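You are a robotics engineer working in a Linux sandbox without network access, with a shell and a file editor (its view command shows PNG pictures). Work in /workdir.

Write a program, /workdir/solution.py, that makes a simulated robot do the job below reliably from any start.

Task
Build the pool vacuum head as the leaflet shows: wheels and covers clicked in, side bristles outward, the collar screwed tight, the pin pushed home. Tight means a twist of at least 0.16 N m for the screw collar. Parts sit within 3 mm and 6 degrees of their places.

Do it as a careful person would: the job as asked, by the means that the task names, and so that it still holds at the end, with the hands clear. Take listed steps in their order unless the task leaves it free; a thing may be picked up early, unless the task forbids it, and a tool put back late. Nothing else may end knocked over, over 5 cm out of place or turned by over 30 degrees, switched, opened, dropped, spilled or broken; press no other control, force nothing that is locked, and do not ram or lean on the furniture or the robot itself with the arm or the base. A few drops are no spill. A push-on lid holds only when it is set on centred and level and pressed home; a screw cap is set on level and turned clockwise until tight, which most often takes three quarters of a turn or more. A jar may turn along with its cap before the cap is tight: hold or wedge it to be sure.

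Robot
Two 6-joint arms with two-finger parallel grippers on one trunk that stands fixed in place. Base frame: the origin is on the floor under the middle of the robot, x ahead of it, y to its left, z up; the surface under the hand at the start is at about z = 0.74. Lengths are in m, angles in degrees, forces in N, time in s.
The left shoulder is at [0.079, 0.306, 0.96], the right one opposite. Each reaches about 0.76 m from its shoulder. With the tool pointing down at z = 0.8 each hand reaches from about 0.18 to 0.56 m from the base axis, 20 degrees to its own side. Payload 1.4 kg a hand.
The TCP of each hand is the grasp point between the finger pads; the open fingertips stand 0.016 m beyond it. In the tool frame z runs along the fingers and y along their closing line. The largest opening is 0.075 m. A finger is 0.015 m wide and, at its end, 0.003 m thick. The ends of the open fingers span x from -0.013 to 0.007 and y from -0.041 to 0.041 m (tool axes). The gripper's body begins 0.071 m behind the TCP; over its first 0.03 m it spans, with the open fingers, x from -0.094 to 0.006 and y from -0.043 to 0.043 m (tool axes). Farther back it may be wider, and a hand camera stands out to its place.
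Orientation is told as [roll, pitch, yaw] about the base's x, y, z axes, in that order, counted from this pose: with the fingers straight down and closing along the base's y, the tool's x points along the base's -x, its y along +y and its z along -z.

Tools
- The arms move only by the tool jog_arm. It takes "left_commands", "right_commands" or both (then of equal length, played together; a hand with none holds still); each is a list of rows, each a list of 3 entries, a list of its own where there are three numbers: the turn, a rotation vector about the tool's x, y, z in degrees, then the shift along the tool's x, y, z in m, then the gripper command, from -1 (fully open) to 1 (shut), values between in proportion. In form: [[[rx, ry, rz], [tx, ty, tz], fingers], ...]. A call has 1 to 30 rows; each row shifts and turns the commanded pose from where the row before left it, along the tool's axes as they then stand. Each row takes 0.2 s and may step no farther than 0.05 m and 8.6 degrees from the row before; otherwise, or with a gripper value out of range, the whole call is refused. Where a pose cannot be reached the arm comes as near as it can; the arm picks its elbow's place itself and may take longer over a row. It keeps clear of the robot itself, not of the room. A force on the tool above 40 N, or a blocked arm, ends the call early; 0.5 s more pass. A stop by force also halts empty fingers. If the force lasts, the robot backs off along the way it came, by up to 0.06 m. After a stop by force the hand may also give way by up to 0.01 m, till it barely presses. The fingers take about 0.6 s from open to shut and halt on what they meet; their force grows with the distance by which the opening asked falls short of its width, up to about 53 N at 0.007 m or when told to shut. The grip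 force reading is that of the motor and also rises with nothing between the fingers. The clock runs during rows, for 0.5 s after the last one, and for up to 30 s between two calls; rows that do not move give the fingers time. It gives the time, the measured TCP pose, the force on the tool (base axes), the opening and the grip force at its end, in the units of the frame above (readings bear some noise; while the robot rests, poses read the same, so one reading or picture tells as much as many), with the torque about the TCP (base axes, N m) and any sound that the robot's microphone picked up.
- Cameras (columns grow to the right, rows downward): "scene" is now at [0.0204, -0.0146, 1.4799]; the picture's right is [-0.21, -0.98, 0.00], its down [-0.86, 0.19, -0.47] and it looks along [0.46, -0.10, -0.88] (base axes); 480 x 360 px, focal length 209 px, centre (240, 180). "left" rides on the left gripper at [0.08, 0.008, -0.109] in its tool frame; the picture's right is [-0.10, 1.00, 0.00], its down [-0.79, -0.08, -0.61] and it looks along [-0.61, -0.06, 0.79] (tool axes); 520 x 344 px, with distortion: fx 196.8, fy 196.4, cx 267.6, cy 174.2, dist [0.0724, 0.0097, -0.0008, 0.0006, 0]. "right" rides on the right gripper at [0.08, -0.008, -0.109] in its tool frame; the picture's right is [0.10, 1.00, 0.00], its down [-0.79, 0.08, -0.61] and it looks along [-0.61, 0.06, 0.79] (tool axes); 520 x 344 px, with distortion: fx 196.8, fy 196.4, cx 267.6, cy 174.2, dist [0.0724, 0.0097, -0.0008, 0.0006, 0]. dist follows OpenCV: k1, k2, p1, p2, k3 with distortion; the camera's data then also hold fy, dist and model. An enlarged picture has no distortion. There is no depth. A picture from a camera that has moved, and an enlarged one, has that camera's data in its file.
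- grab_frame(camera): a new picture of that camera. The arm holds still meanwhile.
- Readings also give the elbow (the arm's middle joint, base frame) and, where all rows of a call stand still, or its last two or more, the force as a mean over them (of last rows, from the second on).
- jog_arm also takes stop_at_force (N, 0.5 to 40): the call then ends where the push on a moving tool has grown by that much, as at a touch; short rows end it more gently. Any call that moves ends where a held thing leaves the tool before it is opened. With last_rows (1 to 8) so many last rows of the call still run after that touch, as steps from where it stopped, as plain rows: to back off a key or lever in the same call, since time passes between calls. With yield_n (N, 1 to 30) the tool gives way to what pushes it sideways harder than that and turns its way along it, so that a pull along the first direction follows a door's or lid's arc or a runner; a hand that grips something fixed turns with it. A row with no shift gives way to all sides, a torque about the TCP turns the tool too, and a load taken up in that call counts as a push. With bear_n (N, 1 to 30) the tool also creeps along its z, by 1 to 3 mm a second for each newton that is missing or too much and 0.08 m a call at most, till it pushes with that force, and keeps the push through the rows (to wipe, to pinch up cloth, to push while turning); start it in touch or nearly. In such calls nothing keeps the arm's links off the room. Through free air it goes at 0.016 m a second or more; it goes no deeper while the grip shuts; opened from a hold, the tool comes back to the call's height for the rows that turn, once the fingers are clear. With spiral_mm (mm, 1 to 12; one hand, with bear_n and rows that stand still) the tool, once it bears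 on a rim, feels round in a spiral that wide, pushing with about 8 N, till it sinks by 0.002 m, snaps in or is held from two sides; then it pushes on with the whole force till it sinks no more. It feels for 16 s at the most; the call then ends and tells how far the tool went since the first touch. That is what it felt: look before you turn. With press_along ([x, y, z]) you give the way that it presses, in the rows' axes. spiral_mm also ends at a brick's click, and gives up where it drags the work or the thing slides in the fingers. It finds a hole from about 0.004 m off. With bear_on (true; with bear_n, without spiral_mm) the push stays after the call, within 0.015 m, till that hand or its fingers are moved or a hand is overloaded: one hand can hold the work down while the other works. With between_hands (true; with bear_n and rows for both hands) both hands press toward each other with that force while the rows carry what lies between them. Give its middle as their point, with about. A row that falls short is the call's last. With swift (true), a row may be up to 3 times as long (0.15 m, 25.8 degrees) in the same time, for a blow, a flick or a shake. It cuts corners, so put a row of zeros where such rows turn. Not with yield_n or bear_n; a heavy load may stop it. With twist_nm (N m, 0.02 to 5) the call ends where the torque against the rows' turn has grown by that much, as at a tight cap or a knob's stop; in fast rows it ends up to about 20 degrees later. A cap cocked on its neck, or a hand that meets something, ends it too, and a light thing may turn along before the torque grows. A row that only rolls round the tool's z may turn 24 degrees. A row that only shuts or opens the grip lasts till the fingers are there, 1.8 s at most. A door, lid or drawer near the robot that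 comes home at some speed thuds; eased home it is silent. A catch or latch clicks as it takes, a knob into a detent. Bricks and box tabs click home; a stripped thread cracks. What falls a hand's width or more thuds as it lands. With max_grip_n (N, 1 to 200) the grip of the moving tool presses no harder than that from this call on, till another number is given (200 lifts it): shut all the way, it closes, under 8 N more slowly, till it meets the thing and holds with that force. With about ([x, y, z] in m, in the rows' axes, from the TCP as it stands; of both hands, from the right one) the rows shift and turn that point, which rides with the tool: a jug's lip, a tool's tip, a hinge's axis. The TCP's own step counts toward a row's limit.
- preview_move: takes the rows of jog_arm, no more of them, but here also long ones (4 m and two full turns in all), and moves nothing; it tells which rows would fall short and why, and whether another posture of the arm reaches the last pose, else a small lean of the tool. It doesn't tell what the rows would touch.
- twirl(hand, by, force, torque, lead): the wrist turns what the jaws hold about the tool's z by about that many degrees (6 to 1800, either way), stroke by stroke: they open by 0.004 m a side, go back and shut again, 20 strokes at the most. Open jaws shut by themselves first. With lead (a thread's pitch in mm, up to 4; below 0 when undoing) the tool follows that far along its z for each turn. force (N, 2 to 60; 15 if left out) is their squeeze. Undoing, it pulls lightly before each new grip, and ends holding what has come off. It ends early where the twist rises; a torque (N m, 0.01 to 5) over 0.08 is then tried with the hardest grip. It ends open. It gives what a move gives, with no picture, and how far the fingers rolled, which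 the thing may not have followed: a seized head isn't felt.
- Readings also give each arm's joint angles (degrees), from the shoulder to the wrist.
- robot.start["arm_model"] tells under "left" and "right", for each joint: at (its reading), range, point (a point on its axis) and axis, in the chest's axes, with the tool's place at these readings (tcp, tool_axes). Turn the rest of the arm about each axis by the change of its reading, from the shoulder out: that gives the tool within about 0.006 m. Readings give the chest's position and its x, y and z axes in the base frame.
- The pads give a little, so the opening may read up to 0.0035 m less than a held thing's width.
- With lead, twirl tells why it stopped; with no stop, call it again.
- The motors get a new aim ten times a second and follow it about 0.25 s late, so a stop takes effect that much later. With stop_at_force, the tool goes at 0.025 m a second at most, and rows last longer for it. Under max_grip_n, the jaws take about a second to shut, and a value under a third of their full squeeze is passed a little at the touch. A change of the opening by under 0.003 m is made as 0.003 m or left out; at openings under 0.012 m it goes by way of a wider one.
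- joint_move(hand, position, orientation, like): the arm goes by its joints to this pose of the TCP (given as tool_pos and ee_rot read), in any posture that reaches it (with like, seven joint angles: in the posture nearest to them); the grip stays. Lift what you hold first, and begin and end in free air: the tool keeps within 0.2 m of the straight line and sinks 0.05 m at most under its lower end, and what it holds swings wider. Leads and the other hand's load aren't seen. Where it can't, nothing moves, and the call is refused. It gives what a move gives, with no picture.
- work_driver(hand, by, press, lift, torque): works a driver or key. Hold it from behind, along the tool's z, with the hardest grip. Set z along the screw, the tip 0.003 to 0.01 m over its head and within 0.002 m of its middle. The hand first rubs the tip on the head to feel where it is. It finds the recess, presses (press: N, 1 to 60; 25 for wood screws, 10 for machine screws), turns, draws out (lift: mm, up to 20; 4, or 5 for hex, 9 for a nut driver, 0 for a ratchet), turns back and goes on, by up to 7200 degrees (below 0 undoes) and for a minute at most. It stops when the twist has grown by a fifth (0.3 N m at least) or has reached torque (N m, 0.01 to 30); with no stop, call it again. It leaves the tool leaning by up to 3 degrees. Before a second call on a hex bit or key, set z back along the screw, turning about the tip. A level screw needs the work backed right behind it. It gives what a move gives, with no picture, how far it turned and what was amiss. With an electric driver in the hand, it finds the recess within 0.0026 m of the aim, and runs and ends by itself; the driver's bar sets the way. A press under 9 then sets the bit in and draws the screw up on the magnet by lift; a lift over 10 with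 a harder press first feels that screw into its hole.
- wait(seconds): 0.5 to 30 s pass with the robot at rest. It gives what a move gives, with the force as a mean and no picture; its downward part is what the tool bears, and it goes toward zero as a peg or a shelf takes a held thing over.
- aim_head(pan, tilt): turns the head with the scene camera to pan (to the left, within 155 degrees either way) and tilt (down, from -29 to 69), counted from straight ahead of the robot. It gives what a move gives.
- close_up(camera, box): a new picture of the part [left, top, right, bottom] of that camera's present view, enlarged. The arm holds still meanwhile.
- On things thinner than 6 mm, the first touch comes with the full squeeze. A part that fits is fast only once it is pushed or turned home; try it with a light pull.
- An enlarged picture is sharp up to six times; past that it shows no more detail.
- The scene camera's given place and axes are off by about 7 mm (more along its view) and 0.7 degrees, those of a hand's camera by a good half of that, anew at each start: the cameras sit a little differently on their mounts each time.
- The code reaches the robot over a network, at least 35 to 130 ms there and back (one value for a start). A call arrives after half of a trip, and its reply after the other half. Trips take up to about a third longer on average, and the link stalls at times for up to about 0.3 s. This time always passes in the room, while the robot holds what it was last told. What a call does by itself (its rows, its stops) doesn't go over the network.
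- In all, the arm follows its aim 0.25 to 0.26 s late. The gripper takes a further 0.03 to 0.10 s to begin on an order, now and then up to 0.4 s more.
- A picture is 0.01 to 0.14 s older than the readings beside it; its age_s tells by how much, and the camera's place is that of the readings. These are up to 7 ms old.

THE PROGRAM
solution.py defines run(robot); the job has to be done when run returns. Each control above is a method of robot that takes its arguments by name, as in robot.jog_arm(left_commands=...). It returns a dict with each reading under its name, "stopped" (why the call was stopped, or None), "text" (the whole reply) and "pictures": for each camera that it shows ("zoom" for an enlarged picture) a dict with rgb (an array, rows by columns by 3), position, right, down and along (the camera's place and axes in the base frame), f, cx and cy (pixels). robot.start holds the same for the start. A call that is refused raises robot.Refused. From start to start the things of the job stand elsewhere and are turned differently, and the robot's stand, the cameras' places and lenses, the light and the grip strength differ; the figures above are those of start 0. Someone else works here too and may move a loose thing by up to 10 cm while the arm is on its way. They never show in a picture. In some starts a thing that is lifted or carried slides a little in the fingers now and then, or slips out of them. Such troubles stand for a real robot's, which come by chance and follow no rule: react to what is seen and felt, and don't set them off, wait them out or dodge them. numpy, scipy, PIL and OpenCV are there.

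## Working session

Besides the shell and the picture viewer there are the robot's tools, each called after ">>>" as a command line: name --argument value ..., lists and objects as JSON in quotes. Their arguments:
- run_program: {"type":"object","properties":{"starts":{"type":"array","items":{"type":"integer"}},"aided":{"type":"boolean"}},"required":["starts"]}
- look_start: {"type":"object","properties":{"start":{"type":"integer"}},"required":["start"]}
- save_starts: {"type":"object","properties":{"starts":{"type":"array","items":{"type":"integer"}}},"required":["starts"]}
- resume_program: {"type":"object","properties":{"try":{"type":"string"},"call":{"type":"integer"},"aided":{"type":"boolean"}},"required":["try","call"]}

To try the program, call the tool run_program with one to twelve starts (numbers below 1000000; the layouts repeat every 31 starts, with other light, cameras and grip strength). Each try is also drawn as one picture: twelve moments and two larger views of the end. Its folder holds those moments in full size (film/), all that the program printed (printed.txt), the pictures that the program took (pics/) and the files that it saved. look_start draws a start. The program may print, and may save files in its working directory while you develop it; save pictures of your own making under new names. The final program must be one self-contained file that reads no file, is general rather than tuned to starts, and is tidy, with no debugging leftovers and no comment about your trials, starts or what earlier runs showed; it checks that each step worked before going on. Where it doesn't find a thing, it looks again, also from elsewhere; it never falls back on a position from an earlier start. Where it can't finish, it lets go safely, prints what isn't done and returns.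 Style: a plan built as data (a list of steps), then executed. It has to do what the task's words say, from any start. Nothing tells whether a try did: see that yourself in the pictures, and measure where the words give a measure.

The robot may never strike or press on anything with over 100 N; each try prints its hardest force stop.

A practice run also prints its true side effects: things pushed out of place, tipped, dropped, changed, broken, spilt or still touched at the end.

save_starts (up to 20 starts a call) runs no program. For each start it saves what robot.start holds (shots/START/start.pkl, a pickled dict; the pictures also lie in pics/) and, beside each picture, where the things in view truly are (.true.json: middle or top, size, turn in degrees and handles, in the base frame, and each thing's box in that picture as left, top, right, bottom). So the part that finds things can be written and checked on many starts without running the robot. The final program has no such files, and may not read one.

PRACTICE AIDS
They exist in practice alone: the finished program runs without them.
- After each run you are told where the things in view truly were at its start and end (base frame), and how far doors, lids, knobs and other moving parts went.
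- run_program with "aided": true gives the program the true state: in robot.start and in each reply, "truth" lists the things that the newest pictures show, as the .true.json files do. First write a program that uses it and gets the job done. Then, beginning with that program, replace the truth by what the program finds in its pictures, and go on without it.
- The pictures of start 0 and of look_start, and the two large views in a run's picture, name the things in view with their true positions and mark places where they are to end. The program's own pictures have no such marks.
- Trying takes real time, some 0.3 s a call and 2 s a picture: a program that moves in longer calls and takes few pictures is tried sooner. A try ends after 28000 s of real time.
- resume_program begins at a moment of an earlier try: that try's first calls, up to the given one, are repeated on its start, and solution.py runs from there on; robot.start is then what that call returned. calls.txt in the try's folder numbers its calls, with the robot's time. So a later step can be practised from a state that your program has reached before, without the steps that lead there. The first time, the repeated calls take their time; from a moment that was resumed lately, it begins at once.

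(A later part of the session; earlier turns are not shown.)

```bash
cd /workdir; cat src/d_arm.py
```

```text
# ---------------------------------------------------------------- the arms

JOINTS = [0, 1, 3, 4, 5, 6]
STIFFNESS = np.array([80.0, 80, 80, 10, 10, 10])
MIDDLE = np.array([30, 35, 80, 60, 90, 0]) * DEG
PARKED = np.array([-105, 0, 105, 70, 90, 0]) * DEG
PLAY = 0.18 * DEG                                       # of the turntable, to either side
STRAIGHTEST = 15 * DEG                                  # that the elbow is let be
WIDEST = 75 * MM


class Trouble(Exception):
    """Something did not go as it should; the step may be tried again."""


class Lost(Trouble):
    """A thing is not where it should be, on the table or in the hand."""


class Halted(Trouble):
    """The robot ended a move early."""


class Chain:
    """An arm's joints: a turntable, three hinges in one plane and a wrist whose two axes cross."""

    def __init__(self, model, chest):
        q = np.radians(model['at'])[JOINTS]
        points, axes = np.array(model['point'])[JOINTS] + chest, np.array(model['axis'])[JOINTS]
        self.limits = np.radians(model['range'])[JOINTS].T
        self.mirror = -np.sign(axes[0, 2])
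        self.root = np.array([*points[0, :2], points[1, 2]])
        wrist = points[4] + axes[4] * (axes[4] @ (points[5] - points[4]))
        links = np.diff([self.root, *points[1:4], wrist], axis=0) @ rz(-self.mirror * q[0])[:, ::2]
        self.stub, self.lengths = links[0, 0], np.hypot(*links[1:].T)
        self.bend = np.arctan2(*links[2]) - q[1] - q[2]
        self.tcp = np.array(model['tool_axes']) @ (np.array(model['tcp']) + chest - wrist)

    def spans(self, q, longer=0):
        """The three links as vectors in the arm's plane."""
        a = np.cumsum(q[1:4]) + [0, self.bend, 0]
        return np.array([np.sin(a), 0 * a, np.cos(a)]).T * (self.lengths + longer)[:, None]

    def levers(self, q):
        """How far out from each hinge the hand's weight hangs."""
        out = self.spans(q)[:, 0] * [1, 1, 1.7]
        return np.r_[0, np.cumsum(out[::-1])[::-1], 0, 0]

    def frames(self, q, longer=0):
        A = rz(-self.mirror * q[0])
        points = self.root + np.cumsum([[self.stub, 0, 0], *self.spans(q, longer)], axis=0) @ A.T
        B = A @ ry(q[1:4].sum() - np.pi)
        return points, A, B, B @ rx(self.mirror * (q[4] - np.pi / 2))

    def fk(self, q, longer=0):
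        points, _, _, C = self.frames(q, longer)
        R = C @ rz(self.mirror * q[5]) @ DOWN
        return pose(points[3] + R @ self.tcp, R)

    def jacobian(self, q, at=np.zeros(3)):
        """How the joints shift a point of the tool's frame, and turn the tool."""
        points, A, B, C = self.frames(q)
        axes = np.array([-self.mirror * UP, A[:, 1], A[:, 1], A[:, 1], self.mirror * B[:, 0], self.mirror * C[:, 2]])
        return np.hstack([np.cross(axes, apply(self.fk(q), at) - [self.root, *points, points[3]]), axes]).T

    def ik(self, T, bent=0.0):
        """Joint angles for one pose or many. A pose that is too far out for an elbow that stays so much bent is
        drawn in, and the elbow's angle then tells by how much it falls short."""
        x, y, z = np.moveaxis(T[..., :3, 3] - T[..., :3, :3] @ self.tcp - self.root, -1, 0)
        heading, M = np.arctan2(y, x), np.moveaxis(T[..., :3, :3] @ DOWN, (-1, -2), (1, 0))
        out, across = np.cos(heading) * M[0] + np.sin(heading) * M[1], np.cos(heading) * M[1] - np.sin(heading) * M[0]
        pitch = np.arctan2(out[2], M[2, 2]) + np.pi
        a, b, c = self.lengths
        r, z = np.hypot(x, y) - self.stub - c * np.sin(pitch), z - c * np.cos(pitch)
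        short = np.maximum(0, r - np.sqrt(np.maximum(0, a * a + b * b + 2 * a * b * np.cos(bent) - z * z)))
        r = r - short
        elbow = np.arccos(np.clip((r * r + z * z - a * a - b * b) / (2 * a * b), -1, 1))
        shoulder = np.arctan2(r, z) - np.arctan2(b * np.sin(elbow), a + b * np.cos(elbow))
        return np.stack([-self.mirror * heading, shoulder, elbow - self.bend - 10 * short,
                         pitch - shoulder - elbow + self.bend,
                         np.pi / 2 - self.mirror * np.arcsin(np.clip(across[2], -1, 1)),
                         self.mirror * np.arctan2(across[0], across[1])], -1)

    def bounds(self):
        low, high = self.limits[0] + 2 * DEG, self.limits[1] - 2 * DEG
        low[2], low[4], high[4] = max(low[2], STRAIGHTEST - self.bend), max(low[4], 25 * DEG), min(high[4], 155 * DEG)
        return low, high

    def leeway(self, q):
        """How far the tightest joint is from its end."""
        low, high = self.bounds()
        return np.minimum(q - low, high - q).min(-1)


class Calibration:
    """Where the tool truly is for given joint readings, learnt from views of the deck."""
    SPREAD = np.repeat([3 * DEG, 0.02, 0.04, 4 * MM, 10 * MM, 1.5 * DEG, 4 * MM, 1.5 * DEG, 0.08 * DEG],
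                       [6, 6, 6, 3, 3, 3, 3, 3, 1])

    def __init__(self, chain):
        self.chain, self.views = chain, []
        self.use(np.zeros(len(self.SPREAD)))

    def use(self, values):
        self.values, e = values, values * self.SPREAD
        self.zero, self.scale, self.sag = e[:18].reshape(3, 6)
        self.longer = e[18:21]
        self.base = pose(self.chain.root + e[21:24], rot(e[24:27])) @ pose(-self.chain.root)
        self.tool = pose(e[27:30], rot(e[30:33]))
        self.play = (e[33] - PLAY) * np.eye(6)[0]

    def pose(self, q, strain=0):
        q = q + self.zero + self.scale * (q - MIDDLE) + self.play * strain + self.sag * self.chain.levers(q)
        return self.base @ self.chain.fk(q, self.longer) @ self.tool

    def rough_joints(self, T):
        q = self.chain.ik(inv(self.base) @ T @ inv(self.tool), STRAIGHTEST)
        return q - self.zero - self.scale * (q - MIDDLE) - self.sag * self.chain.levers(MIDDLE)

    def joints(self, T, strain=0):
        """The readings at which the tool is at T, or as near as the arm gets."""
        wanted = self.rough_joints(T)
        q = np.clip(wanted, *self.chain.bounds())
        for _ in range(4):
            q = np.clip(q + wanted - self.rough_joints(self.pose(q, strain)), *self.chain.bounds())
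        return q

    def learn(self, q, strain, T):
        def misfit(values):
            self.use(values)
            misses = [offset(self.pose(q, strain), T) for q, strain, T in self.views]
            return np.r_[(misses / np.repeat([0.6 * MM, 0.17 * DEG], 3)).ravel(), values]
        self.views.append((q, strain, T))
        self.use(least_squares(misfit, self.values, loss='soft_l1', f_scale=2.5, max_nfev=12, ftol=1e-3).x)


class Friction:
    """How far each joint's command must lead for it to come to rest at a place, learnt from every move."""
    YIELD = np.array([0.75, 0.75, 0.75, 0.36, 0.36, 0.36])
    STICKING = np.array([0.3, 0.9, 0.5, 0.45, 0.45, 0.3]) * DEG

    def __init__(self):
        self.terms = np.array([[0] * 6, [0.45, 1.9, 0.9, 1.3, 1.1, 1.0], [0] * 6, [0, 3, 1.5, 0, 0, 0]]).T * DEG
        self.spread = np.tile(np.diag(np.array([0.6, 0.4, 1.5, 1.5]) * DEG) ** 2, (6, 1, 1))
        self.sticking = np.array([self.STICKING] * 2)

    @staticmethod
    def features(way, levers):
        out = levers - [0, 0.4, 0.25, 0, 0, 0]
        return np.array([np.ones(6), way, out, way * out]).T

    def lead(self, way, levers):
        return (self.terms * self.features(way, levers)).sum(1)

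    def learn(self, way, levers, lead):
        self.spread += np.diag(np.array([0.03, 0.02, 0.02, 0.02]) * DEG) ** 2
        for j, x in enumerate(self.features(way, levers)):
            if way[j]:
                gain = self.spread[j] @ x / (x @ self.spread[j] @ x + (0.1 * DEG) ** 2)
                self.terms[j] += gain * np.clip(lead[j] - self.terms[j] @ x, -1.5 * DEG, 1.5 * DEG)
                self.spread[j] -= np.outer(gain, x @ self.spread[j])

    def kick(self, turns):
        """How far beyond its lead a command must go, for one row, to turn each joint by so much."""
        return np.sign(turns) * np.where(turns > 0, *self.sticking) + turns / self.YIELD

    def learn_kick(self, turns, got):
        short = np.clip(np.sign(turns) * (turns - got) / self.YIELD, -DEG, DEG)
        self.sticking += 0.25 * short * [turns > 0, turns < 0]
        self.sticking = np.clip(self.sticking, self.STICKING - 0.8 * DEG, self.STICKING + 0.8 * DEG)


class Arm:
    def __init__(self, robot, side):
        self.robot, self.side = robot, side
        self.chain = Chain(robot.start['arm_model'][side], np.array(robot.start['chest position']))
        self.calibration, self.friction = Calibration(self.chain), Friction()
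        self.lens = robot.start['pictures'][side]
        self.sounds, self.fingers, self.load = '', -1.0, 0.0
        self.q, self.strain = np.zeros(6), 0.0          # strain: at which side of its play the turntable is
        self.take(robot.start)
        self.aim, self.sent = self.q, self.chain.fk(self.q)
        self.mount = inv(self.chain.fk(self.q)) @ given_pose(self.lens)

    def take(self, reply):
        position, turn, self.opening = (reply[f'{self.side}_{key}'] for key in ('tool_pos', 'ee_rot', 'gripper_width'))
        q = self.chain.ik(pose(position, Rotation.from_euler('xyz', turn, degrees=True).as_matrix() @ DOWN))
        self.q, self.strain, self.reply = q, np.clip(self.strain + (q - self.q)[0] / PLAY, -1, 1), reply
        self.listen(reply)
        dev_reply(self, reply)  # DEV

    def listen(self, reply):
        self.sounds += str(reply.get('heard') or '')
        if reply.get('heard'): note('HEARD', reply['heard'])  # DEV

    @property
    def T(self):
        return self.calibration.pose(self.q, self.strain)

    def picture(self, around=None, zoom=2.2):
        """The camera's whole view, or the part around a point, enlarged."""
        camera, size = self.T @ self.mount, np.array(self.lens['rgb'].shape[1::-1])
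        box, distance = [2, 0, size[0] - 2, size[1]], (camera[2, 3] - TABLE) / max(0.6, -camera[2, 2])
        if around is not None:
            point = apply(inv(camera), around)
            u = point[:2] / max(0.05, point[2])
            u = u * (1 + self.lens['dist'][0] * (u @ u)) * self.lens['f'] + [self.lens['cx'], self.lens['cy']]
            corner = np.clip(u - size / zoom / 2, 0, size - size / zoom)
            box = np.r_[corner, corner + size / zoom]
        reply = self.robot.close_up(camera=self.side, box=[int(v) for v in box])
        self.listen(reply)
        return Picture(reply['pictures']['zoom'], camera, distance)

    def send(self, aims, **options):
        """Commands these joint angles, one a row. The robot rounds rows, so each makes up for the one before."""
        rows = []
        for self.aim in np.clip(aims, self.chain.limits[0] + 0.005, self.chain.limits[1] - 0.005):
            goal = self.chain.fk(self.aim)
            step = offset(self.sent, goal)
            for left in range(int(max(norm(step[3:]) / (8.4 * DEG), norm(step[:3]) / 0.049)) + 1, 0, -1):
                shift, turn = offset(pose(), inv(self.sent) @ goal).reshape(2, 3) / left
                rows.append([np.round(turn / DEG, 2).tolist(), np.round(shift, 4).tolist(), self.fingers])
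                self.sent = self.sent @ pose(rows[-1][1], rot(np.radians(rows[-1][0])))
        for i in range(0, len(rows), 30):
            self.take(self.robot.jog_arm(**{f'{self.side}_commands': rows[i:i + 30]}, **options))
            warnings = (key for key in self.reply if 'out of reach' in key or 'leant on' in key)
            reason = self.reply['stopped'] or next(warnings, None)
            if reason:
                self.sent = self.chain.fk(self.q)
                self.aim = np.clip(self.q + self.lead(np.zeros(6), self.q), *self.chain.bounds())
                self.resume()
                raise Halted(reason)

    def sag(self, q):
        return self.chain.jacobian(q)[2] * self.load / STIFFNESS

    def lead(self, way, q):
        return self.friction.lead(way, self.chain.levers(q)) + self.sag(q)

    def follow(self, path, pace=4 * DEG, moving=None, learn=True, **options):
        """Goes through these joint angles, comes to rest at the last and slackens, so that no joint creeps on.
        Joints that hardly move are left alone."""
        path = np.vstack([self.q, path])
        along = np.r_[0, np.cumsum(abs(np.diff(path, axis=0)).max(1) + 1e-9)]
        left = np.cumsum(np.r_[0, np.minimum(pace, np.array([0.5, 1.2, 2.3]) * DEG), [pace] * int(along[-1] / pace)])
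        stops = np.r_[0, along[-1] - left[left < along[-1]][::-1]]
        Q = np.array([np.interp(stops, along, joint) for joint in path.T]).T
        way, ways = np.zeros(6), []
        for i in range(len(Q) - 1):
            ahead = Q[min(i + 3, len(Q) - 1)] - Q[i]
            way = np.where(abs(ahead) > 0.15 * DEG, np.sign(ahead), np.where(way, way, np.sign(Q[-1] - Q[i])))
            ways.append(way)
        moving = np.ptp(Q, axis=0) > 0.3 * DEG if moving is None else moving
        aims = [Q[0] + self.lead(0.8 * ways[0], Q[0])] + [q + self.lead(way, q) for q, way in zip(Q[1:], ways)]
        slack = np.where(moving, Q[-1], self.q) + self.lead(np.zeros(6), Q[-1])
        self.send([*np.where(moving, aims + aims[-1:] * 2, self.aim), slack], **options)
        way = way * (moving & (way * (self.q - Q[max(0, len(Q) - 5)]) > 0.7 * DEG) & learn)
        dev_move(self, path, way, aims[-1])  # DEV
        self.friction.learn(way, self.chain.levers(self.q), aims[-1] - self.q - self.sag(self.q))

    def line(self, T, pace=3 * DEG, learn=True):
        """Moves the tool straight to T."""
        start = self.T
        step = offset(start, T)
        n = int(max(norm(step[:3]) / 0.015, norm(step[3:]) / (5 * DEG))) + 1
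        turns = self.calibration.joints(T, self.strain) - self.q
        moving = abs(turns) > 0.3 * DEG
        strain = np.sign(turns[0]) if moving[0] else self.strain
        path = [self.calibration.joints(moved(start, step * i / n), strain) for i in range(1, n + 1)]
        self.follow(np.where(moving, path, self.q), pace, moving, learn)

    def corrections(self, T, at, joints):
        """The turns of these joints that bring a point of the tool to its place in T; with the last joint, the
        tool's heading too. Also how fast each joint moves the point."""
        now, rows = self.T, [0, 1, 2, 5][:len(joints)]
        lever = np.array([1, 1, 1, 0.04, 0.04, 0.04])
        J = (self.chain.jacobian(self.q, at) * lever[:, None])[rows]
        miss = (np.r_[apply(T, at) - apply(now, at), offset(now, T)[3:]] * lever)[rows]
        turns = np.zeros(6)
        turns[joints] = np.linalg.lstsq(J[:, joints], miss, rcond=0.02)[0]
        return turns, np.linalg.norm(J, axis=0)

    def nudge(self, turns):
        """Turns joints by small angles. A steady pull would make them jump, so they get a short kick."""
        if turns[:3].any():
            turns = turns * (np.arange(6) < 3)
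        far = abs(turns) > np.array([0.3, 1.1, 1.1, 1.1, 1.1, 1.1]) * DEG
        if far.any():
            return self.follow(self.q + turns * far, 1.2 * DEG, far, learn=False)
        start = self.q
        slack, kick = (start + self.lead(way, start) for way in (np.zeros(6), np.sign(turns)))
        self.send([slack, kick + self.friction.kick(turns), slack, slack])
        self.friction.learn_kick(turns, self.q - start)
        dev_kick(self, turns, start)  # DEV

    def trim(self, T, at, tolerance, joints=(1, 3, 4, 5), later=0):
        """Brings a point of the tool to its place in T, but for some turns that are left for later.
        It leaves off if the point stays far from there, as when the hand is caught."""
        limit = np.inf
        for _ in range(12):
            turns, levers = self.corrections(T, at, list(joints))
            misses = abs(turns - later) * levers
            if (misses <= tolerance).all() or misses.max() > limit:
                break
            self.nudge((turns - later) * (misses > tolerance))
            limit = max(15 * MM, 0.8 * misses.max())
        note('trim', _, (turns - later) * levers * 1e3)  # DEV

    def press(self, force, at, beyond=np.zeros(3), rows=6):
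        """Pushes with that force (base axes) at a point of the tool, having gone on by `beyond`."""
        J = self.chain.jacobian(self.q, at)
        goal = self.q + np.linalg.solve(J, np.r_[beyond, 0, 0, 0])
        torque = J[:3].T @ force
        way = np.clip(torque / STIFFNESS / (2 * DEG), -1, 1) * [1, 1, 1, 0, 0, 0]
        self.send([*np.linspace(self.aim, goal + torque / STIFFNESS + self.lead(way, goal), rows + 1)[1:]])

    def resists(self, way):
        """Whether the last joint, turned that way, stays put under a twist of about 0.3 N m."""
        start, last = self.q, np.arange(6) == 5
        self.send([start + self.lead(way * last, start) + way * last * a * DEG for a in (0.9, 1.8, 2.6, 2.6, 2.6)])
        note('resists', (self.q - start) / DEG, np.round(self.reply[self.side + '_moment'], 2).tolist())  # DEV
        return way * (self.q - start)[5] < 0.9 * DEG

    def relax(self, rows=3):
        self.send(np.linspace(self.aim, self.q + self.lead(np.zeros(6), self.q), rows + 1)[1:])

    def rise(self, height):
        self.line(shifted(self.T, UP * height), learn=False)

    def prepare(self, width):
        """Has the fingers open that wide during the next move."""
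        self.fingers = float(np.clip(1 - 2 * width / WIDEST, -1, 1))

    def open(self, width):
        self.prepare(width)
        self.send([self.aim] * 3)

    def shut(self, squeeze):
        self.fingers = 1.0
        self.send([self.aim] * 5, max_grip_n=squeeze)

    def resume(self):
        """Gives the robot the commanded pose anew, as rows only tell it changes."""
        T = self.chain.fk(self.aim)
        turn = Rotation.from_matrix(T[:3, :3] @ DOWN).as_euler('xyz', degrees=True)
        with suppress(self.robot.Refused):
            self.take(self.robot.joint_move(hand=self.side, position=list(T[:3, 3]), orientation=list(turn),
                                            like=list(np.insert(self.aim / DEG, 2, 0))))
            self.sent = T
```

```bash
cd /workdir; cat src/b_models.py
```

```text
# ---------------------------------------------------------------- the things, in mm

PLATE = 16 * MM
SIGNS = (-1, 1)
CORNERS = [(1, 1), (1, -1), (-1, 1), (-1, -1)]


def oblong(x, y, half_x, half_y, z):
    return [(x + a * half_x, y + b * half_y, z) for a, b in ((-1, -1), (1, -1), (1, 1), (-1, 1))]


def wall(shape, axis, inner, side, span, thick, high, bevel):
    """A wall along an axis, from `inner` outward to that side, with a lead-in on its inner top edge."""
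    outer = inner + side * thick
    section = [(inner, 0), (outer, 0), (outer, high), (inner + side * bevel, high), (inner, high - 1.5 * bevel)]
    shape.prism(section if axis == 'x' else [(v, u) for u, v in section], axis, *span)


def plate_shape():
    s = Shape()
    s.loop(oblong(0, 0, 75, 180, 0))
    s.box((-75, 75), (-180, 180), (-5.6, 0), False)
    for a, b in CORNERS:
        s.loop(oblong(36 * a, 134 * b, 21.5, 8.5, 0))
    return s


def deck_shape():
    s = plate_shape()
    s.loop(oblong(0, 0, 75, 180, -5.6))
    for a, b in CORNERS:
        x, slot, frame = 36 * a, 134 * b, 77 * b
        for c in SIGNS:
            wall(s, 'x', slot + 17.2 * c, c, (x - 8.05, x + 8.05), 4.25, 10.6, 1.6)
            for d in SIGNS:
                wall(s, 'y', x + 3.8 * d, d, (slot + 8.9 * c, slot + 17.4 * c), 4.25, 10.6, 1.6)
            wall(s, 'x', frame + 27.4 * c, c, (x - 18.7, x + 18.7), 3.3, 5, 1.3)
            wall(s, 'y', x + 15.4 * c, c, (frame - 27.4, frame + 27.4), 3.3, 5, 1.3)
    for c in SIGNS:
        s.box((-22, 22), (169 * c - 1.95, 169 * c + 1.95), (0, 17.2))
        s.box((54 + 11.67 * c, 54 + 14.17 * c), (-12.3, 12.3), (0, 15.6))
        s.rim(4.4, 5.9 * c, 'y', (34.2, 54))
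    s.box((43.2, 64.8), (-5.9, 5.9), (0, 43.85))
    s.box((48.4, 59.6), (18.7, 22.25), (0, 39.65))
    s.drum(21.85, 0, 16, rims=(0,))
    s.drum(22.1, 16, 29.7, rims=(1,))
    s.drum(21.85, 29.7, 32.6, rims=(1,))
    s.drum(16.45, 32.6, 45.5)
    s.prism(circle(16) * 15.3, 'z', 45.5, 47.1, False)
    s.rim(15.3, 47.1)
    s.rim(13.3, 47.1)
    return s


def wheel_shape():
    s = Shape()
    s.drum(20, -5.85, 5.85, 'y')
    s.prism(circle(16) * 18.8, 'y', -7.06, 7.06, False)
    s.drum(3.5, -17.4, 17.4, 'y')
    for c in SIGNS:
        s.rim(15.9, 7.06 * c, 'y')
        s.rim(18.8, 7.06 * c, 'y')
    return s


def block_shape(x, y, z):
    s = Shape()
    s.box((-x, x), (-y, y), (-z, z))
    return s


def weight_shape():
    s = block_shape(14.8, 26.8, 8.45)
    for c in SIGNS:
        s.path([(4.8 * c, -10, 8.45), (4.8 * c, 10, 8.45)])
    return s


def brush_shape():
    s = block_shape(28.5, 8.33, 11.84)
    s.box((-25.55, 25.55), (8.33, 21.2), (-8.5, 1.5))
    s.loop(oblong(0, 0, 22.3, 2.3, -11.84))
    return s


def ring_shape():
    s = Shape()
    s.drum(21.5, -1.8, 1.8, bore=16.93)
    for c in SIGNS:
        s.rim(16.93, 1.8 * c)
    return s


def swivel_shape():
    s = Shape()
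    s.drum(21.3, -29, -27)
    s.drum(19.2, -27, 27, rims=(0,))
    s.prism(circle(16) * 18.3, 'z', 27, 29, False)
    s.rim(18.3, 29)
    s.rim(15.9, 29)
    return s


def collar_shape():
    s = Shape()
    s.drum(27.5, -11.9, 11.9)
    s.rim(19.9, 11.9)
    return s


def fork_shape():
    s = Shape()
    s.drum(14, -8.5, 62)
    s.rim(11.3, 62)
    s.box((-10.8, 10.8), (-12.3, 12.3), (-16.7, -8.5))
    for c in SIGNS:
        s.box((-10.8, 10.8), (6.5 * c, 12.3 * c), (-62, -16.7))
        s.rim(4.35, 12.3 * c, 'y', (-27.7, 0))
    return s


def pin_shape():
    s = block_shape(7.8, 9.7, 7.8)
    s.drum(3.95, 9.7, 38, 'y')
    s.prism(circle(16) * 2.4, 'y', 38, 39.5, False)
    s.rim(2.4, 39.5, 'y')
    return s


def stand_shape():
    s = Shape()
    s.box((-27, 27), (-27, 27), (0, 3))
    s.box((-30, 30), (-9, 9), (3, 14))
    return s


def tray_shape():
    s = Shape()
    s.box((-135, 135), (-26, 26), (0, 3))
    for x in (-100, -33, 33, 100):
        s.box((x - 19, x + 19), (-11, 11), (3, 9))
    return s


def finger_shape(opening):
    """The fingers in the tool frame: their solids, and their outline as the hand's camera sees it."""
    s = Shape()
    knuckle = [(8.2, 0, -12.3), (8.2, 7.4, -12.3), (-29, 0, -12.3), (-29, 4, -12.3)]
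    for c in SIGNS:
        def placed(points):
            return [(x, c * (opening / MM / 2 + thick), z) for x, thick, z in points]
        s.solid(placed([(7, 0, 16), (7.8, 2.6, 15.7), (-3.5, 0, 16), (-3.5, 2.6, 15.7), *knuckle]))
        s.solid(placed([(8.5, 22, -47.6), (8.5, 1, -66), (8.5, 22, -66), (-60, 2, -47), (-60, 12, -66), *knuckle]))
        s.path(placed([(-45.4, 2.1, -30), (-16.1, 0.1, 1.7), (-3.45, 0.1, 15.9), (7, 0.1, 16), (7.8, 2.58, 15.7),
                       (8.2, 7.42, -12.3), (8.5, 22, -47.6)]))
    return s


def hand_shape(opening):
    s = finger_shape(opening)
    s.box((-94, 8), (-47, 47), (-135, -66), False)
    return s


def spins(axis, degrees):
    return [rot(np.eye(3)['xyz'.index(axis)] * a * DEG) for a in degrees]


def seat(x, y, z, yaw=0):
    return pose(np.array([x, y, z]) * MM, rz(yaw * DEG))


@dataclass
class Pinch:
    """A way to hold a part: the fingertips' place and the tool's axes in the part's frame."""
    tool: np.ndarray
    width: float
    cost: float
    fits: bool


def pinches(at, width, headings, leans=range(-30, 51, 10), cost=0.0, fits=True, frame=np.eye(3)):
    """Holds from above at that point, closing along the y of each heading; `fits` if they serve at the seat."""
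    return [Pinch(pose(np.array(at) * MM, frame @ rz(h * DEG) @ ry(-a * DEG) @ DOWN) @ pose(-FINGERTIPS),
                  width * MM, cost, fits) for h in headings for a in leans]


@dataclass(eq=False)
class Kind:
    name: str
    shape: Shape
    tone: str
    period: int                                         # yaw after which it looks the same; 0 if round
    plain: float                                        # the rating at which a picture plainly shows it
    pinches: list = ()
    seats: list = ()                                    # its places in the deck's frame
    gates: tuple = ()                                   # narrows: mm before the seat, and the play to either side
    nose: float = 0                                     # mm from its origin to what leads through the gates
    pushes: tuple = (6,)                                # N with which it is pushed home, in turn
    clicks: bool = False
    squeeze: float = 50
    same: list = (np.eye(3),)                           # turns that leave it as it is
    either: list = None                                 # those of them that the hand may have at the seat
    rests: list = (np.eye(3),)                          # the ways it can lie
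    inward: tuple = (0, 0, -1)
    floor: float = 0.0                                  # the height of what it lies on at first
    short: float = 0                                    # mm before the seat at which it is let go
    weight: float = 0.2
    aim: float = 1.5                                    # mm by which the fingers may miss their place on it
    farther: float = 0                                  # mm by which its rounded edges make it look farther away
    proud: float = 2.5                                  # mm by which it may stand before its seat when let go
    zoom: float = 2.2
    tilt: float = 0                                     # degrees by which it leans ahead on its way into the seat

    def entering(self, seat):
        pivot = UP * (20 - self.nose) * MM
        return seat @ pose(pivot, ry(self.tilt * DEG)) @ pose(-pivot)

    def top(self, T):
        return apply(T, np.vstack(self.shape.corners))[:, 2].max()

    def bottom(self, T):
        return apply(T, np.vstack(self.shape.corners))[:, 2].min()

    def lying(self, R, x, y, floor=None):
        floor = self.floor if floor is None else floor
        return pose((x, y, TABLE + floor - (np.vstack(self.shape.corners) @ R[2]).min()), R)

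    def settled(self, T):
        """The pose T, tilted to the nearest of the ways to lie."""
        up = T[2, :3]
        rests = [S @ R[2] for R in self.rests for S in self.same] + [*np.eye(3), *-np.eye(3)]
        return turned(T, turn_onto(T[:3, :3] @ max(rests, key=lambda rest: rest @ up), UP))

    def like(self, T, other):
        """Of the poses that look the same as T, the one turned most like the other."""
        twins = HALF if self.period == 180 and len(self.same) == 1 else self.same
        return pose(T[:3, 3], min((T[:3, :3] @ S for S in twins), key=lambda R: angle(R.T @ other[:3, :3])))

    def guesses(self, x, y, step=15):
        return [self.lying(rz(a * DEG) @ R, x, y) for i, R in enumerate(self.rests)
                for a in range(0, 360 if i else max(1, self.period), step)]

    def tumbles(self):
        """Rotations that cover all the ways in which it may have fallen."""
        ups = []
        for up in map(unit, grid(*[[1e-6, -1, 1, -0.4, 0.4]] * 3)[1:]):
            if all(up @ S @ other < 0.96 for other in ups for S in self.same):
                ups.append(up)
        return [rz(a * DEG) @ turn_onto(up, UP) for up in ups for a in range(0, 360, 18)]

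    def attitudes(self):
        """More ways to set it down: tilted, so that it falls upright, or on another of its sides."""
        x, y, z = np.ptp(np.vstack(self.shape.corners), axis=0)
        tilt = min(20, np.arctan(min(x, y) / z) / 2 / DEG)
        tilts = (tilt, -tilt)[:1 + (self.period == 360)]
        long, short = 'xy' if x > y else 'yx'
        return spins(long, (*tilts, 90, 90 + tilt / 2, 180)) + spins(short, (*tilts, 90))

    def rolled_pinches(self):
        """Holds from all round, by which it is righted after a fall."""
        widths = {h: p.width / MM for p in self.pinches for h in range(0, self.period or 90, 90)
                  if abs(rz(h * DEG)[:, 1] @ p.tool[:3, 1]) > 0.99}
        middle, leans = (0, 0, 30 * (self is FORK)), range(-180, 180, 12)
        height = np.ptp(np.vstack(self.shape.corners)[:, 2]) / MM
        holds = [p for h, width in widths.items() for p in pinches(middle, width, [h], leans, 1.5, False)]
        if 10 < height < 30:
            outward = np.maximum(0, abs(self.shape.corners[0]).max(0) - 8 * MM)
            holds += [replace(p, tool=shifted(p.tool, -p.tool[:3, 2] * outward))
                      for p in pinches(middle, height, [0], leans[::2], 2.5, False, rx(90 * DEG))]
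        return holds


FINGERTIPS = np.array([1.5, 0, 11]) * MM
BRUSH_ROWS = [(grid(np.linspace(-23, 23, 29), [y], [z]) * MM, y > 9) for y, z in (     # and whether they are bristly
    (12, 1.5), (17, 1.5), (21.2, -0.8), (21.2, -6.2), (12, -8.5), (17, -8.5), (-8.33, -7), (-8.33, -1), (-3, 11.84))]
ROUND, HALF = spins('z', range(0, 360, 15)), spins('z', (0, 180))
FLIPS = HALF + spins('x', [180]) + spins('y', [180])

DECK = Kind('deck', deck_shape(), 'blue', 360, 1.3, floor=PLATE - 5.6 * MM)
DECK_PLATE = plate_shape()
TRAY = Kind('tray', tray_shape(), 'card', 180, 1.3)
STAND = Kind('stand', stand_shape(), 'card', 180, 1.1)
WHEEL = Kind('wheel', wheel_shape(), 'white', 180, 0.95,
             pinches((0, 0, 15), 14.1, [0]) + pinches((0, 0, 0), 40, [90], range(-90, 91, 10), 1, False),
             [seat(36 * a, 134 * b, 4.3) for a, b in CORNERS], [(26.3, 4, 1.8), (16.5, 4, 1.4), (10, 1.9, 1.4)],
             pushes=(10, 20), clicks=True, same=[S @ H for S in spins('y', range(0, 360, 15)) for H in HALF],
             either=HALF, rests=[np.eye(3), rx(56 * DEG)], farther=-1.2)
WEIGHT = Kind('weight', weight_shape(), 'grey', 180, 1.35,
              pinches((0, 0, 5.5), 29.6, [90]) + pinches((0, 0, 5.5), 53.6, [0], cost=1),
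              [seat(36 * a, 77 * b, 8.45) for a, b in CORNERS], [(5, 1.4, 1.4)], 8.45, weight=2.2, same=HALF,
              farther=-1, proud=1.2)
COVER = Kind('cover', block_shape(18.4, 30.5, 7.5), 'yellow', 180, 1.5,
             pinches((0, 0, 3.5), 36.8, [90]) + pinches((0, 0, 3.5), 61, [0], cost=1.5),
             [seat(36 * a, 77 * b, 12.5) for a, b in CORNERS], [(11.9, 0.55, 0.55)], 7.5, pushes=(10, 20), clicks=True,
             squeeze=40, same=HALF, farther=1.3)
BRUSH = Kind('brush', brush_shape(), 'dark', 360, 1.45,
             pinches((0, 0, 4), 57, [90, 270]) + pinches((0, 0, 9.5), 16.7, [0, 180], cost=0.7),
             [seat(0, 169, 11.84), seat(0, -169, 11.84, 180)], [(20, 0.6, 1.2)], 11.84, pushes=(10, 18), farther=-1)
RING = Kind('ring', ring_shape(), 'red', 0, 1.4,
            pinches((0, 0, 3), 43, [0], range(-20, 41, 10)) + pinches((0, 0, 4.8), 43, [0], range(-10, 11, 10), 2),
            [seat(0, 0, 36)], [(12.9, 1.3, 1.3)], 1.8, pushes=(), squeeze=10, same=ROUND, short=2, aim=0.8, proud=4,
            floor=14 * MM)
SWIVEL = Kind('swivel', swivel_shape(), 'white', 0, 0.95, pinches((0, 0, 12), 38.4, [0]),
              [seat(0, 0, 67.8)], [(8.4, 1.3, 1.3)], 29, squeeze=30, same=ROUND)
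COLLAR = Kind('collar', collar_shape(), 'dark', 0, 1.45, pinches((0, 0, 3), 55, [0], range(-10, 41, 10)),
              [seat(0, 0, 35.2)], [(73.5, 3, 3), (50, 1.4, 1.4)], pushes=(4,), squeeze=30, same=ROUND, short=8, proud=11)
FORK = Kind('fork', fork_shape(), 'white', 180, 0.85,       # from ahead, the swivel would hide its seat
            pinches((0, 0, 30), 28, (45, 135)) + pinches((0, 0, 30), 28, (60, 120), cost=0.4)
            + pinches((0, 0, 30), 28, (75, 90, 105), cost=1.2) + pinches((0, 0, 30), 28, (-25, 0, 25), fits=False),
            [seat(54, 0, 62)], [(45.2, 2, 0.35), (14.5, 1.5, 3)], 62, same=HALF, zoom=2.0, tilt=7)
PIN = Kind('pin', pin_shape(), 'orange', 360, 1.4,          # the more the hand leans, the less the pin's tip shows
           [pinches((0, -4, 3.5), 15.6, [90], [lean], 0.25 * (lean - 36))[0] for lean in (36, 39, 42)]
           + pinches((0, 0, 3), 15.6, [90, 270], fits=False),
           [seat(54, -21.8, 34.2)], [(32.5, 1.5, 1.5)], 39.5, inward=(0, 1, 0), short=12, proud=21, farther=2.5, zoom=2.6)
PARTS = [WHEEL, WEIGHT, COVER, BRUSH, RING, SWIVEL, COLLAR, FORK, PIN]
```

```bash
cd /workdir; cat src/e_bench.py; cat tools/ed.py
```

```text
# ---------------------------------------------------------------- what is where

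def leaflet_shape():
    """The room that the leaflet takes up behind the deck."""
    s = Shape()
    for i in range(6):
        s.box((255 + 15 * i, 420), (-225, 225), (0, 50 + 50 * i), False)
    return s


def trunk_shape():
    """The room that the robot's own stand and shoulders take up."""
    s = Shape()
    s.box((-150, 170), (-450, 450), (740, 900), False)
    for y in (-300, 0, 300):
        s.drum(70, 900, 1080, at=(60 * bool(y), y))
    return s


def berth_shape(radius, top):
    """The room that is kept clear around a tall part, which is easily knocked over."""
    s = Shape()
    s.drum(radius, 0, top)
    return s


LEAFLET = leaflet_shape()
BERTHS = {FORK: berth_shape(29, 70), SWIVEL: berth_shape(27, 33)}
UNSEEN = block_shape(300, 700, 124)                     # the room in which the tallest part may stand
TRUNK = trunk_shape(), pose()


def level(T):
    return turned(T, turn_onto(T[:3, 2], UP))


def grounded(T):
    """The deck's pose T, set flat on the table."""
    return shifted(level(T), UP * (TABLE + PLATE - T[2, 3]))


def apart(A, B):
    return norm((A - B)[:2, 3])


@dataclass(eq=False)
class Thing:
    kind: Kind
    T: np.ndarray
    askew: bool = False                                 # it does not lie in its usual way
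    tried: tuple = ()                                   # the hand's attitudes in which it has been reached for


class Bench:
    """The deck, the parts fitted to it (in its frame) and the loose things on the table."""

    def __init__(self, robot):
        self.robot, self.deck, self.middle = robot, None, None
        self.correction = pose()                        # of the scene camera's given place
        self.fitted, self.loose, self.mistaken, self.carried = [], [], [], None

    def mounted(self, deck, without=None):
        return [(t.kind.shape, deck @ t.T) for t in self.fitted if t is not without]

    def assembly(self, without=None):
        return [(DECK.shape, self.deck)] + self.mounted(self.deck, without)

    def solids(self, without=None, near=None):
        things = [(t.kind.shape, t.T) for t in self.loose if t is not without]
        return [(s, T) for s, T in self.assembly(without) + things
                if near is None or apart(T, near) < (0.3 if s in (DECK.shape, TRAY.shape) else 0.15)]

    def obstacles(self, without=None):
        berths = [(BERTHS[t.kind], level(t.T)) for t in self.loose
                  if t is not without and t.kind in BERTHS and t.T[2, 2] > 0.9]
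        return self.solids(without) + berths + [(LEAFLET, pose(self.middle)), TRUNK]

    def airspace(self):
        """The obstacles, and all the room that the fork may take up if it has not been found."""
        return self.obstacles() + [(UNSEEN, pose(self.middle + [0.1, 0, 0]))] * self.missing(FORK)

    def top(self):
        return max(apply(T, np.vstack(shape.corners))[:, 2].max() for shape, T in self.assembly())

    def on_table(self, P, inset=0.0):
        x, y = np.moveaxis(P[..., :2] - self.middle[:2], -1, 0)
        return ((x > inset - 0.195) & (x < 0.42 - inset) & (abs(y) < 0.645 - inset)
                & ((x < 0.265 - inset) | (abs(y) > 0.235 + inset)))

    def missing(self, kind):
        return max(1, len(kind.seats)) - sum(t.kind is kind for t in self.loose + self.fitted) - (self.carried is kind)

    def mistakes(self, kind, T):
        """How often such a part was taken to be about there, and then was not."""
        return sum(k is kind and apart(T, M) < 0.025 for k, M in self.mistaken)

    def find_deck(self, pic):
        """The deck's pose in a picture of the whole table, and how well it fits."""
        P = pic.ground(TABLE + PLATE)
        ahead = ((abs(P[..., 0] - 0.42) < 0.32) & (abs(P[..., 1]) < 0.5)).astype(np.float32)
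        guesses = [DECK.lying(rz(a * DEG), *pic.on_plane(u, UP * (TABLE + PLATE))[:2])
                   for u in blobs(pic, DECK, ahead, 1) for a in range(-40, 41, 2)]
        if not guesses:
            return None, 0.0
        T = search(DECK_PLATE, 'blue', guesses, pic, (), 0.14)[0][1]
        info = belief((10, 10, 8 if self.deck is None else 0.3), (0.2, 0.2, 5))
        T = fit(DECK_PLATE, T, [pic], info, self.mounted(T), (10, 6, 3), tone='blue')[0]
        return fit(DECK.shape, T, [pic], info, self.mounted(T), (3, 2))

    def overview(self):
        """Finds the deck and the loose things with the scene camera."""
        pic = mosaic(self.robot)
        pic.T = self.correction @ pic.T
        T, quality = self.find_deck(pic)
        note('overview', '%.2f' % quality, None if self.deck is None or T is None else offset(self.deck, T) / np.repeat([MM, DEG], 3))  # DEV
        if self.deck is None:
            if quality < 0.2:
                raise Trouble('the deck is not in sight')
            self.correction, self.middle = grounded(T) @ inv(T), np.array([*T[:2, 3], TABLE])
            pic.T = self.correction @ pic.T
        if quality >= 0.2:
            self.deck = grounded(T)
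        self.survey(pic, [], pose(self.middle), 2.0)

    def survey(self, pic, hand, around, radius):
        """Finds anew all the loose things that the picture shows within that radius."""
        P = pic.ground(TABLE + 0.015)
        free = self.on_table(P) & (np.linalg.norm(P[..., :2] - around[:2, 3], axis=2) < radius)
        self.loose = [t for t in self.loose if apart(t.T, around) > radius - 0.02 or t.askew
                      or t.kind in (TRAY, STAND) and hand
                      or share_seen(t.kind.shape, t.T, pic, hand + self.solids(t, t.T)) < 0.7]
        for shape, T in hand + self.assembly():
            free &= cv2.dilate(pic.cover(shape, T), np.ones((5, 5))) == 0
        for kinds in ([FORK], [SWIVEL], [COLLAR], [TRAY], [RING, COVER, PIN], [STAND], [BRUSH, WEIGHT, WHEEL]):
            kinds = [kind for kind in kinds if self.missing(kind) > 0]
            unclaimed = free.copy()
            for thing in self.loose:
                if thing.kind not in (TRAY, STAND) or STAND in kinds:
                    unclaimed &= cv2.dilate(pic.cover(thing.kind.shape, thing.T), np.ones((5, 5))) == 0
            found = [f for kind in kinds for f in self.candidates(kind, pic, hand, unclaimed.astype(np.float32))]
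            for score, kind, T in sorted(found, key=lambda f: f[1].plain - f[0]):
                if (self.missing(kind) > 0 and score > kind.plain and not self.taken(kind, T, pic)
                        and self.mistakes(kind, T) < (2 if hand else 1)):
                    self.loose.append(Thing(kind, kind.like(T, self.deck)))
                    dev_fit('survey', kind.name, score, T)  # DEV

    def candidates(self, kind, pic, hand, free):
        heights = {FORK: (0.02, 0.06, 0.11), SWIVEL: (0.01, 0.055)}.get(kind, [kind.lying(np.eye(3), 0, 0)[2, 3] - TABLE])
        for u in blobs(pic, kind, free, 14 if kind.tone in ('white', 'grey', 'dark') else 3 + self.missing(kind)):
            places = [pic.on_plane(u, UP * (TABLE + h)) for h in heights]
            guesses = [T for p in places for T in kind.guesses(*p[:2], {TRAY: 5, FORK: 30}.get(kind, 15))]
            others = hand + [(t.kind.shape, t.T) for t in self.loose
                             if t.kind in (FORK, SWIVEL) and apart(t.T, guesses[0]) < 0.2]
            score, T = match(kind, guesses, pic, others, {TRAY: 0.13, FORK: 0.04}.get(kind, 0.025))[0]
            if share_seen(kind.shape, T, pic, others) > 0.35:
                yield score, kind, T

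    def taken(self, kind, T, pic):
        """Whether another thing already accounts for that place or for that part of the picture."""
        mask = pic.cover(kind.shape, T)
        return any(apart(T, t.T) < 0.024 or (mask & pic.cover(t.kind.shape, t.T)).sum() > 0.6 * mask.sum()
                   for t in self.loose if (t.kind.tone == 'card') == (kind.tone == 'card'))

    def match_fallen(self, kind, pic, u, hand):
        """The best poses of a part that lies in any way, on the table or on the deck, about that pixel."""
        over_deck = (abs(apply(inv(self.deck), pic.on_plane(u, UP * (TABLE + PLATE + 0.015)))[:2]) < [0.075, 0.18]).all()
        rests = [kind.lying(R, 0, 0, (PLATE + 3 * MM) * over_deck) for R in kind.tumbles()]
        guesses = [pose(pic.on_plane(u, T[:3, 3]), T[:3, :3]) for T in rests]
        others = hand + [(t.kind.shape, t.T) for t in self.loose if t.kind in BERTHS]
        return match(kind, guesses, pic, others, 0.04 if kind is FORK else 0.022, 8, belief(7, 10))

    def suspects(self, kind, pic, hand, around):
        """The places at which the picture may show a part that fell about there, the likeliest first."""
        free = self.on_table(pic.ground(TABLE + 0.015), 8 * MM) & self.on_table(pic.ground(TABLE), 8 * MM)
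        fitted = [(t.kind.shape, self.deck @ t.T) for t in self.fitted if t.kind.tone == kind.tone]
        for shape, T in hand + fitted + [(t.kind.shape, t.T) for t in self.loose if t.kind in PARTS]:
            free &= cv2.dilate(pic.cover(shape, T), np.ones((5, 5))) == 0
        found = [self.match_fallen(kind, pic, u, hand)[0] for u in blobs(pic, kind, free.astype(np.float32), 6)]
        note('suspects', [(round(s, 2), np.round(T[:3, 3] * 1e3).tolist()) for s, T in found])  # DEV
        found.sort(key=lambda f: 3 * apart(f[1], around) + 0.5 * self.mistakes(kind, f[1]) - f[0])
        return [T for score, T in found if score > 0.85 * kind.plain and self.on_table(T[:3, 3], 8 * MM)
                and not self.accounted_for(kind, T) and self.mistakes(kind, T) < 2]

    def accounted_for(self, kind, T):
        known = [(t.kind, t.T) for t in self.loose] + [(t.kind, self.deck @ t.T) for t in self.fitted]
        return any(k.tone == kind.tone and norm((T - M)[:3, 3]) < (24 if k is COLLAR else 12) * MM for k, M in known)

    def identify(self, kind, point, views):
        """Measures a fallen part in whole and enlarged pictures from several sides; False if it is not there."""
        others, pics = self.solids(near=pose(point)), [close for _, close in views]

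        def fitted(T):
            """The pictures' places are a little off, so each gets a last fit of its own."""
            T = fit(kind.shape, T, pics, belief(10, 10), others, (8, 5, 4, 3))[0]
            fits = [(*measure(kind.shape, T, [pic], belief(1.5, 1), others), pic) for pic in pics]
            score = np.mean([rating(kind, *found, others) for found in fits])
            edges = sum(len(visible(kind.shape, own, pic, others)[0]) * (
                likeness(kind.shape, kind.tone, own, pic, others)[0, 0, 0] - 0.3 + 0.008 * T[2, 2]) for own, _, pic in fits)
            return score - max(0, TABLE - kind.bottom(T) - 4 * MM) / 0.01, edges, T
        starts = search_views(kind, point, [wide for wide, _ in views], [], 0.04 if kind is FORK else 0.026)[:12]
        T = max(map(fitted, starts), key=lambda f: f[0])[2]
        found = [fitted(T @ pose(R=R)) for R in FLIPS + spins('y', (90, 270)) * (kind is PIN)]
        score, _, T = max((f for f in found if f[0] > max(f[0] for f in found) - 0.15), key=lambda f: f[1])
        for pic in pics: dev_fit('fallen', kind.name, score, T, pic, kind.shape, others)  # DEV
        if score < 0.9 * kind.plain or self.accounted_for(kind, T):
            return False
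        self.loose.append(Thing(kind, T, askew=True))
        return True

    def inspect(self, arm, thing, rough=False):
        """Measures a loose thing with the hand's camera; False if it is not there."""
        kind, hand = thing.kind, [(hand_shape(arm.opening), arm.T)]
        others, poses = hand + self.solids(thing, thing.T), [thing.T]
        if rough:
            wide = arm.picture()
            guesses = poses if thing.askew else kind.guesses(*thing.T[:2, 3], 12)
            poses = [T for _, T in match(kind, guesses, wide, hand, 0.03, 5)]
        close = arm.picture(poses[0][:3, 3], 1.7 if kind is FORK else 2.5)
        if rough and kind is BRUSH:
            poses += [match(kind, [poses[0] @ pose(R=R)], close, others, 0.013)[0][1] for R in FLIPS[1:]]
        info, found = belief((5, 5, 3), (4, 4, 8) if kind is WHEEL or thing.askew else (1, 1, 8)), []
        expected = (lambda T: T) if thing.askew else kind.settled
        for T in poses:
            T, quality = fit(kind.shape, T, [close], info, others, (4, 2, 1, 0.6), expected(T))
            found.append((rating(kind, T, quality, close, others), T))
        T = max(found, key=lambda f: f[0])[1]
        T, quality = measure(kind.shape, T, [close], info, others, expected(T))
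        score = rating(kind, T, quality, close, others)
        dev_fit('inspect', kind.name, (score, quality), T, close, kind.shape, others)  # DEV
        if quality < 0.22 or score < 0.7 * kind.plain:
            return False
        thing.T = kind.like(T, thing.T)
        thing.askew |= kind is BRUSH and T[2, 2] < 0
        if rough:
            self.check_neighbours(wide, hand, thing)
        return True

    def check_neighbours(self, pic, hand, thing):
        for other in self.loose:
            if other is not thing and apart(other.T, thing.T) < 0.16:
                others = hand + self.solids(other, other.T)
                if share_seen(other.kind.shape, other.T, pic, others) > 0.7:
                    score, T = match(other.kind, [other.T], pic, hand, 0.025)[0]
                    if score > other.kind.plain:
                        other.T = T

    def sight_deck(self, pics, hand, reach, calibrated=True):
        """The deck's pose, within reach of where it was, in a whole and an enlarged picture; and how well it fits."""
        dev_deck(self, pics, hand, reach)  # DEV
        others, T, r = hand + self.mounted(self.deck), self.deck, reach / MM
        info = belief((r / 2, r / 2, 1), (0.4, 0.4, r / 6)) if calibrated else belief(r / 2, r / 8)
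        for reaches in [(30, 20), (12, 8), (5, 3)][reach <= 20 * MM:]:
            T = Outline(DECK.shape, T, pics[:1], others, 'blue').fit(T, info, reaches, grounded(self.deck))[0]
        T = Outline(DECK.shape, T, pics, others, gap=8).best([self.deck, T], belief(6, 2), 4, 0.005)[0]
        T, quality = fit(DECK.shape, T, pics, belief(5, 2), others, (1.2, 0.7))
        dev_fit('deck', 'deck', quality, T, pics[-1], DECK.shape, others)  # DEV
        afloat = abs(T[2, 3] - TABLE - PLATE) > 5 * MM or T[2, 2] < np.cos(2.5 * DEG)
        return T, 0.0 if calibrated and afloat else quality

    def glimpse_deck(self, pic, hand):
        """The same from an enlarged picture alone, for when the hand has hardly moved."""
        others, info = hand + self.mounted(self.deck), belief((3, 3, 0.5), (0.15, 0.15, 1))
        T = Outline(DECK.shape, self.deck, [pic], others, gap=7).best([self.deck], info, 3, 0.005, self.deck)[0]
        T, quality = fit(DECK.shape, T, [pic], info, others, (1.2, 0.6), self.deck)
        dev_fit('deck', 'glimpse', quality, T, pic, DECK.shape, others)  # DEV
        return T, quality
def sub(f,a,b,n=1):
    s=open(f).read(); assert s.count(a)>=1,(f,a); assert n==0 or s.count(a)==n,(f,a,s.count(a)); open(f,'w').write(s.replace(a,b))
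def between(f,a,b,new):
    s=open(f).read(); i=s.index(a); j=s.index(b,i+1) if b else len(s); open(f,'w').write(s[:i]+new+s[j:])
A,B,C,D,E,F,G,H=['/workdir/src/'+n+'.py' for n in 'a_geometry b_models c_vision d_arm e_bench f_plan g_job h_steps'.split()]
```

```bash
cd /workdir; ls runs/027_start186; grep -n -i -E "rack|side eff" runs/027_start186/printed.txt | head; ls runs/027_start186/film; grep -E "TROUBLE|take |pull|survey tray|survey stand" runs/027_start186/log.txt | sed -E 's/ +/ /g' | cut -c1-170 | head -50
```

```text
calls.txt
data.pkl
film
film.png
log.txt
ov
pics
printed.txt
solution.py
state
00_0s.png
01_58s.png
02_116s.png
03_182s.png
04_301s.png
05_473s.png
06_736s.png
07_960s.png
08_1190s.png
09_1390s.png
10_1723s.png
11_2100s.png
 114 263 take wheel left 4.7 at [472.7 361.3 762.5] w 0.0141 q [-8. 45.7 85.7 45.7 90.6 8.4]
 135 304 take wheel right 0.8 at [320.3 208.2 760.5] w 0.0141 q [62.1 61.8 56.1 40.5 90.6 0.5]
 168 355 take wheel right 0.0 at [ 467.6 -106.5 760.6] w 0.0141 q [ 30.1 49.8 78.4 55.8 90.5 -91.9]
 211 432 take wheel left 5.0 at [556.2 193.4 761.3] w 0.0141 q [ 13.4 58.7 60.1 50.8 82.3 -36. ]
 231 473 take wheel right 0.8 at [295.4 205.8 760.7] w 0.0141 q [ 62.2 60.3 58.7 42.5 78.2 -27.1]
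 273 543 take wheel left 1.7 at [212.5 57.9 759.8] w 0.0141 q [ 35.6 41. 113.6 42.2 60.2 53.7]
 330 628 take wheel left 7.1 at [640. 251.4 761.1] w 0.04 q [ 10.1 64.5 54.6 34. 97.6 -22.6]
 351 660 take wheel left 0.0 at [565.3 251.7 761.5] w 0.0141 q [ 1.9 58.4 61.3 57.7 90.2 90.8]
 389 715 take weight left 2.0 at [385.2 398.5 750.6] w 0.0296 q [ -7.9 21.2 136.5 1.8 115.9 51.9]
 427 770 take weight left 4.6 at [484.8 257.4 748.7] w 0.0296 q [ 5.2 29. 133.4 -25.6 82.5 -10.4]
 468 829 take weight left 0.0 at [354.1 307.5 748.2] w 0.0296 q [ 1. 28.6 122.6 25.8 90.1 -3.7]
 496 868 take weight left 0.2 at [553.1 384.9 751.3] w 0.0296 q [-9.7 59.5 63. 47.2 94.4 27. ]
 529 920 take cover right 0.9 at [ 484.9 -447.8 746.5] w 0.0368 q [-22.6 62.2 60.9 60.8 91.1 36.7]
 576 998 take cover right 1.1 at [ 443.4 -616. 747.9] w 0.0368 q [-40.2 65.7 52.5 61.1 100.8 61.9]
 617 1062 take cover right 2.7 at [ 239.9 -473.3 746.3] w 0.0368 q [-31.3 40.1 112.7 47.6 101.5 -32.3]
 654 1117 take cover right 8.0 at [ 226.2 -326.9 746.5] w 0.0368 q [-26.5 40. 123.1 48.9 80. 19.3]
 690 1166 take brush right 0.2 at [ 392.8 -476.7 753.1] w 0.057 q [-30.3 46.9 89. 48.3 91.2 20.8]
 726 1224 take brush right 2.7 at [ 553.1 -473.2 753.6] w 0.057 q [-18.4 61.4 60.5 44.2 100.3 25.1]
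 765 1289 take ring left 1.7 at [498.5 13.3 757. ] w 0.043000000000000003 q [ 34.9 54.7 71.8 30.1 86.4 -10.5]
 803 1344 take swivel left 1.6 at [571. 100. 769.5] w 0.0384 q [ 34. 63.7 55.4 53.5 109.7 -103. ]
 839 1402 take collar right 2.1 at [ 551.2 -140.7 752.3] w 0.055 q [ 12.6 67.1 49.8 66.8 90.8 101.5]
 848 1415 TROUBLE Halted('stopped in row 7 (right hand): the held thing left the tool; the commanded pose is now the measured one') 
 871 1472 take collar right 1.6 at [ 515.8 -149.9 751.9] w 0.055 q [12.3 59.7 64.6 59.6 90.7 86.1]
1030 1848 take fork right 0.7 at [ 512.4 -327.8 801.3] w 0.028 q [ -5.1 38.7 84.8 43.5 80.6 -31.8]
1106 1950 take pin right 32.0 at [ 594.1 -385.6 747.7] w 0.0156 q [-20.5 78.5 34.7 66.6 41.4 -83.8]
1138 2006 take pin right 4.0 at [ 473.5 -252.5 746.4] w 0.0156 q [ 15.8 53.6 80.6 61.3 126.4 108.4]
1200 2091 STEP 22 take the hands clear real 4108 cpu 169
```

```bash
cd /workdir; head -60 runs/027_start186/log.txt | sed -E 's/ +/ /g' | grep -E "survey|overview|missing|sweep" | cut -c1-170; tail -5 runs/027_start186/printed.txt | cut -c1-600
```

```text
 14 12 overview 0.53 None
 14 12 missing ['pin']
 109 245 sweep [ 0.6 -0.4 0.8] []
```

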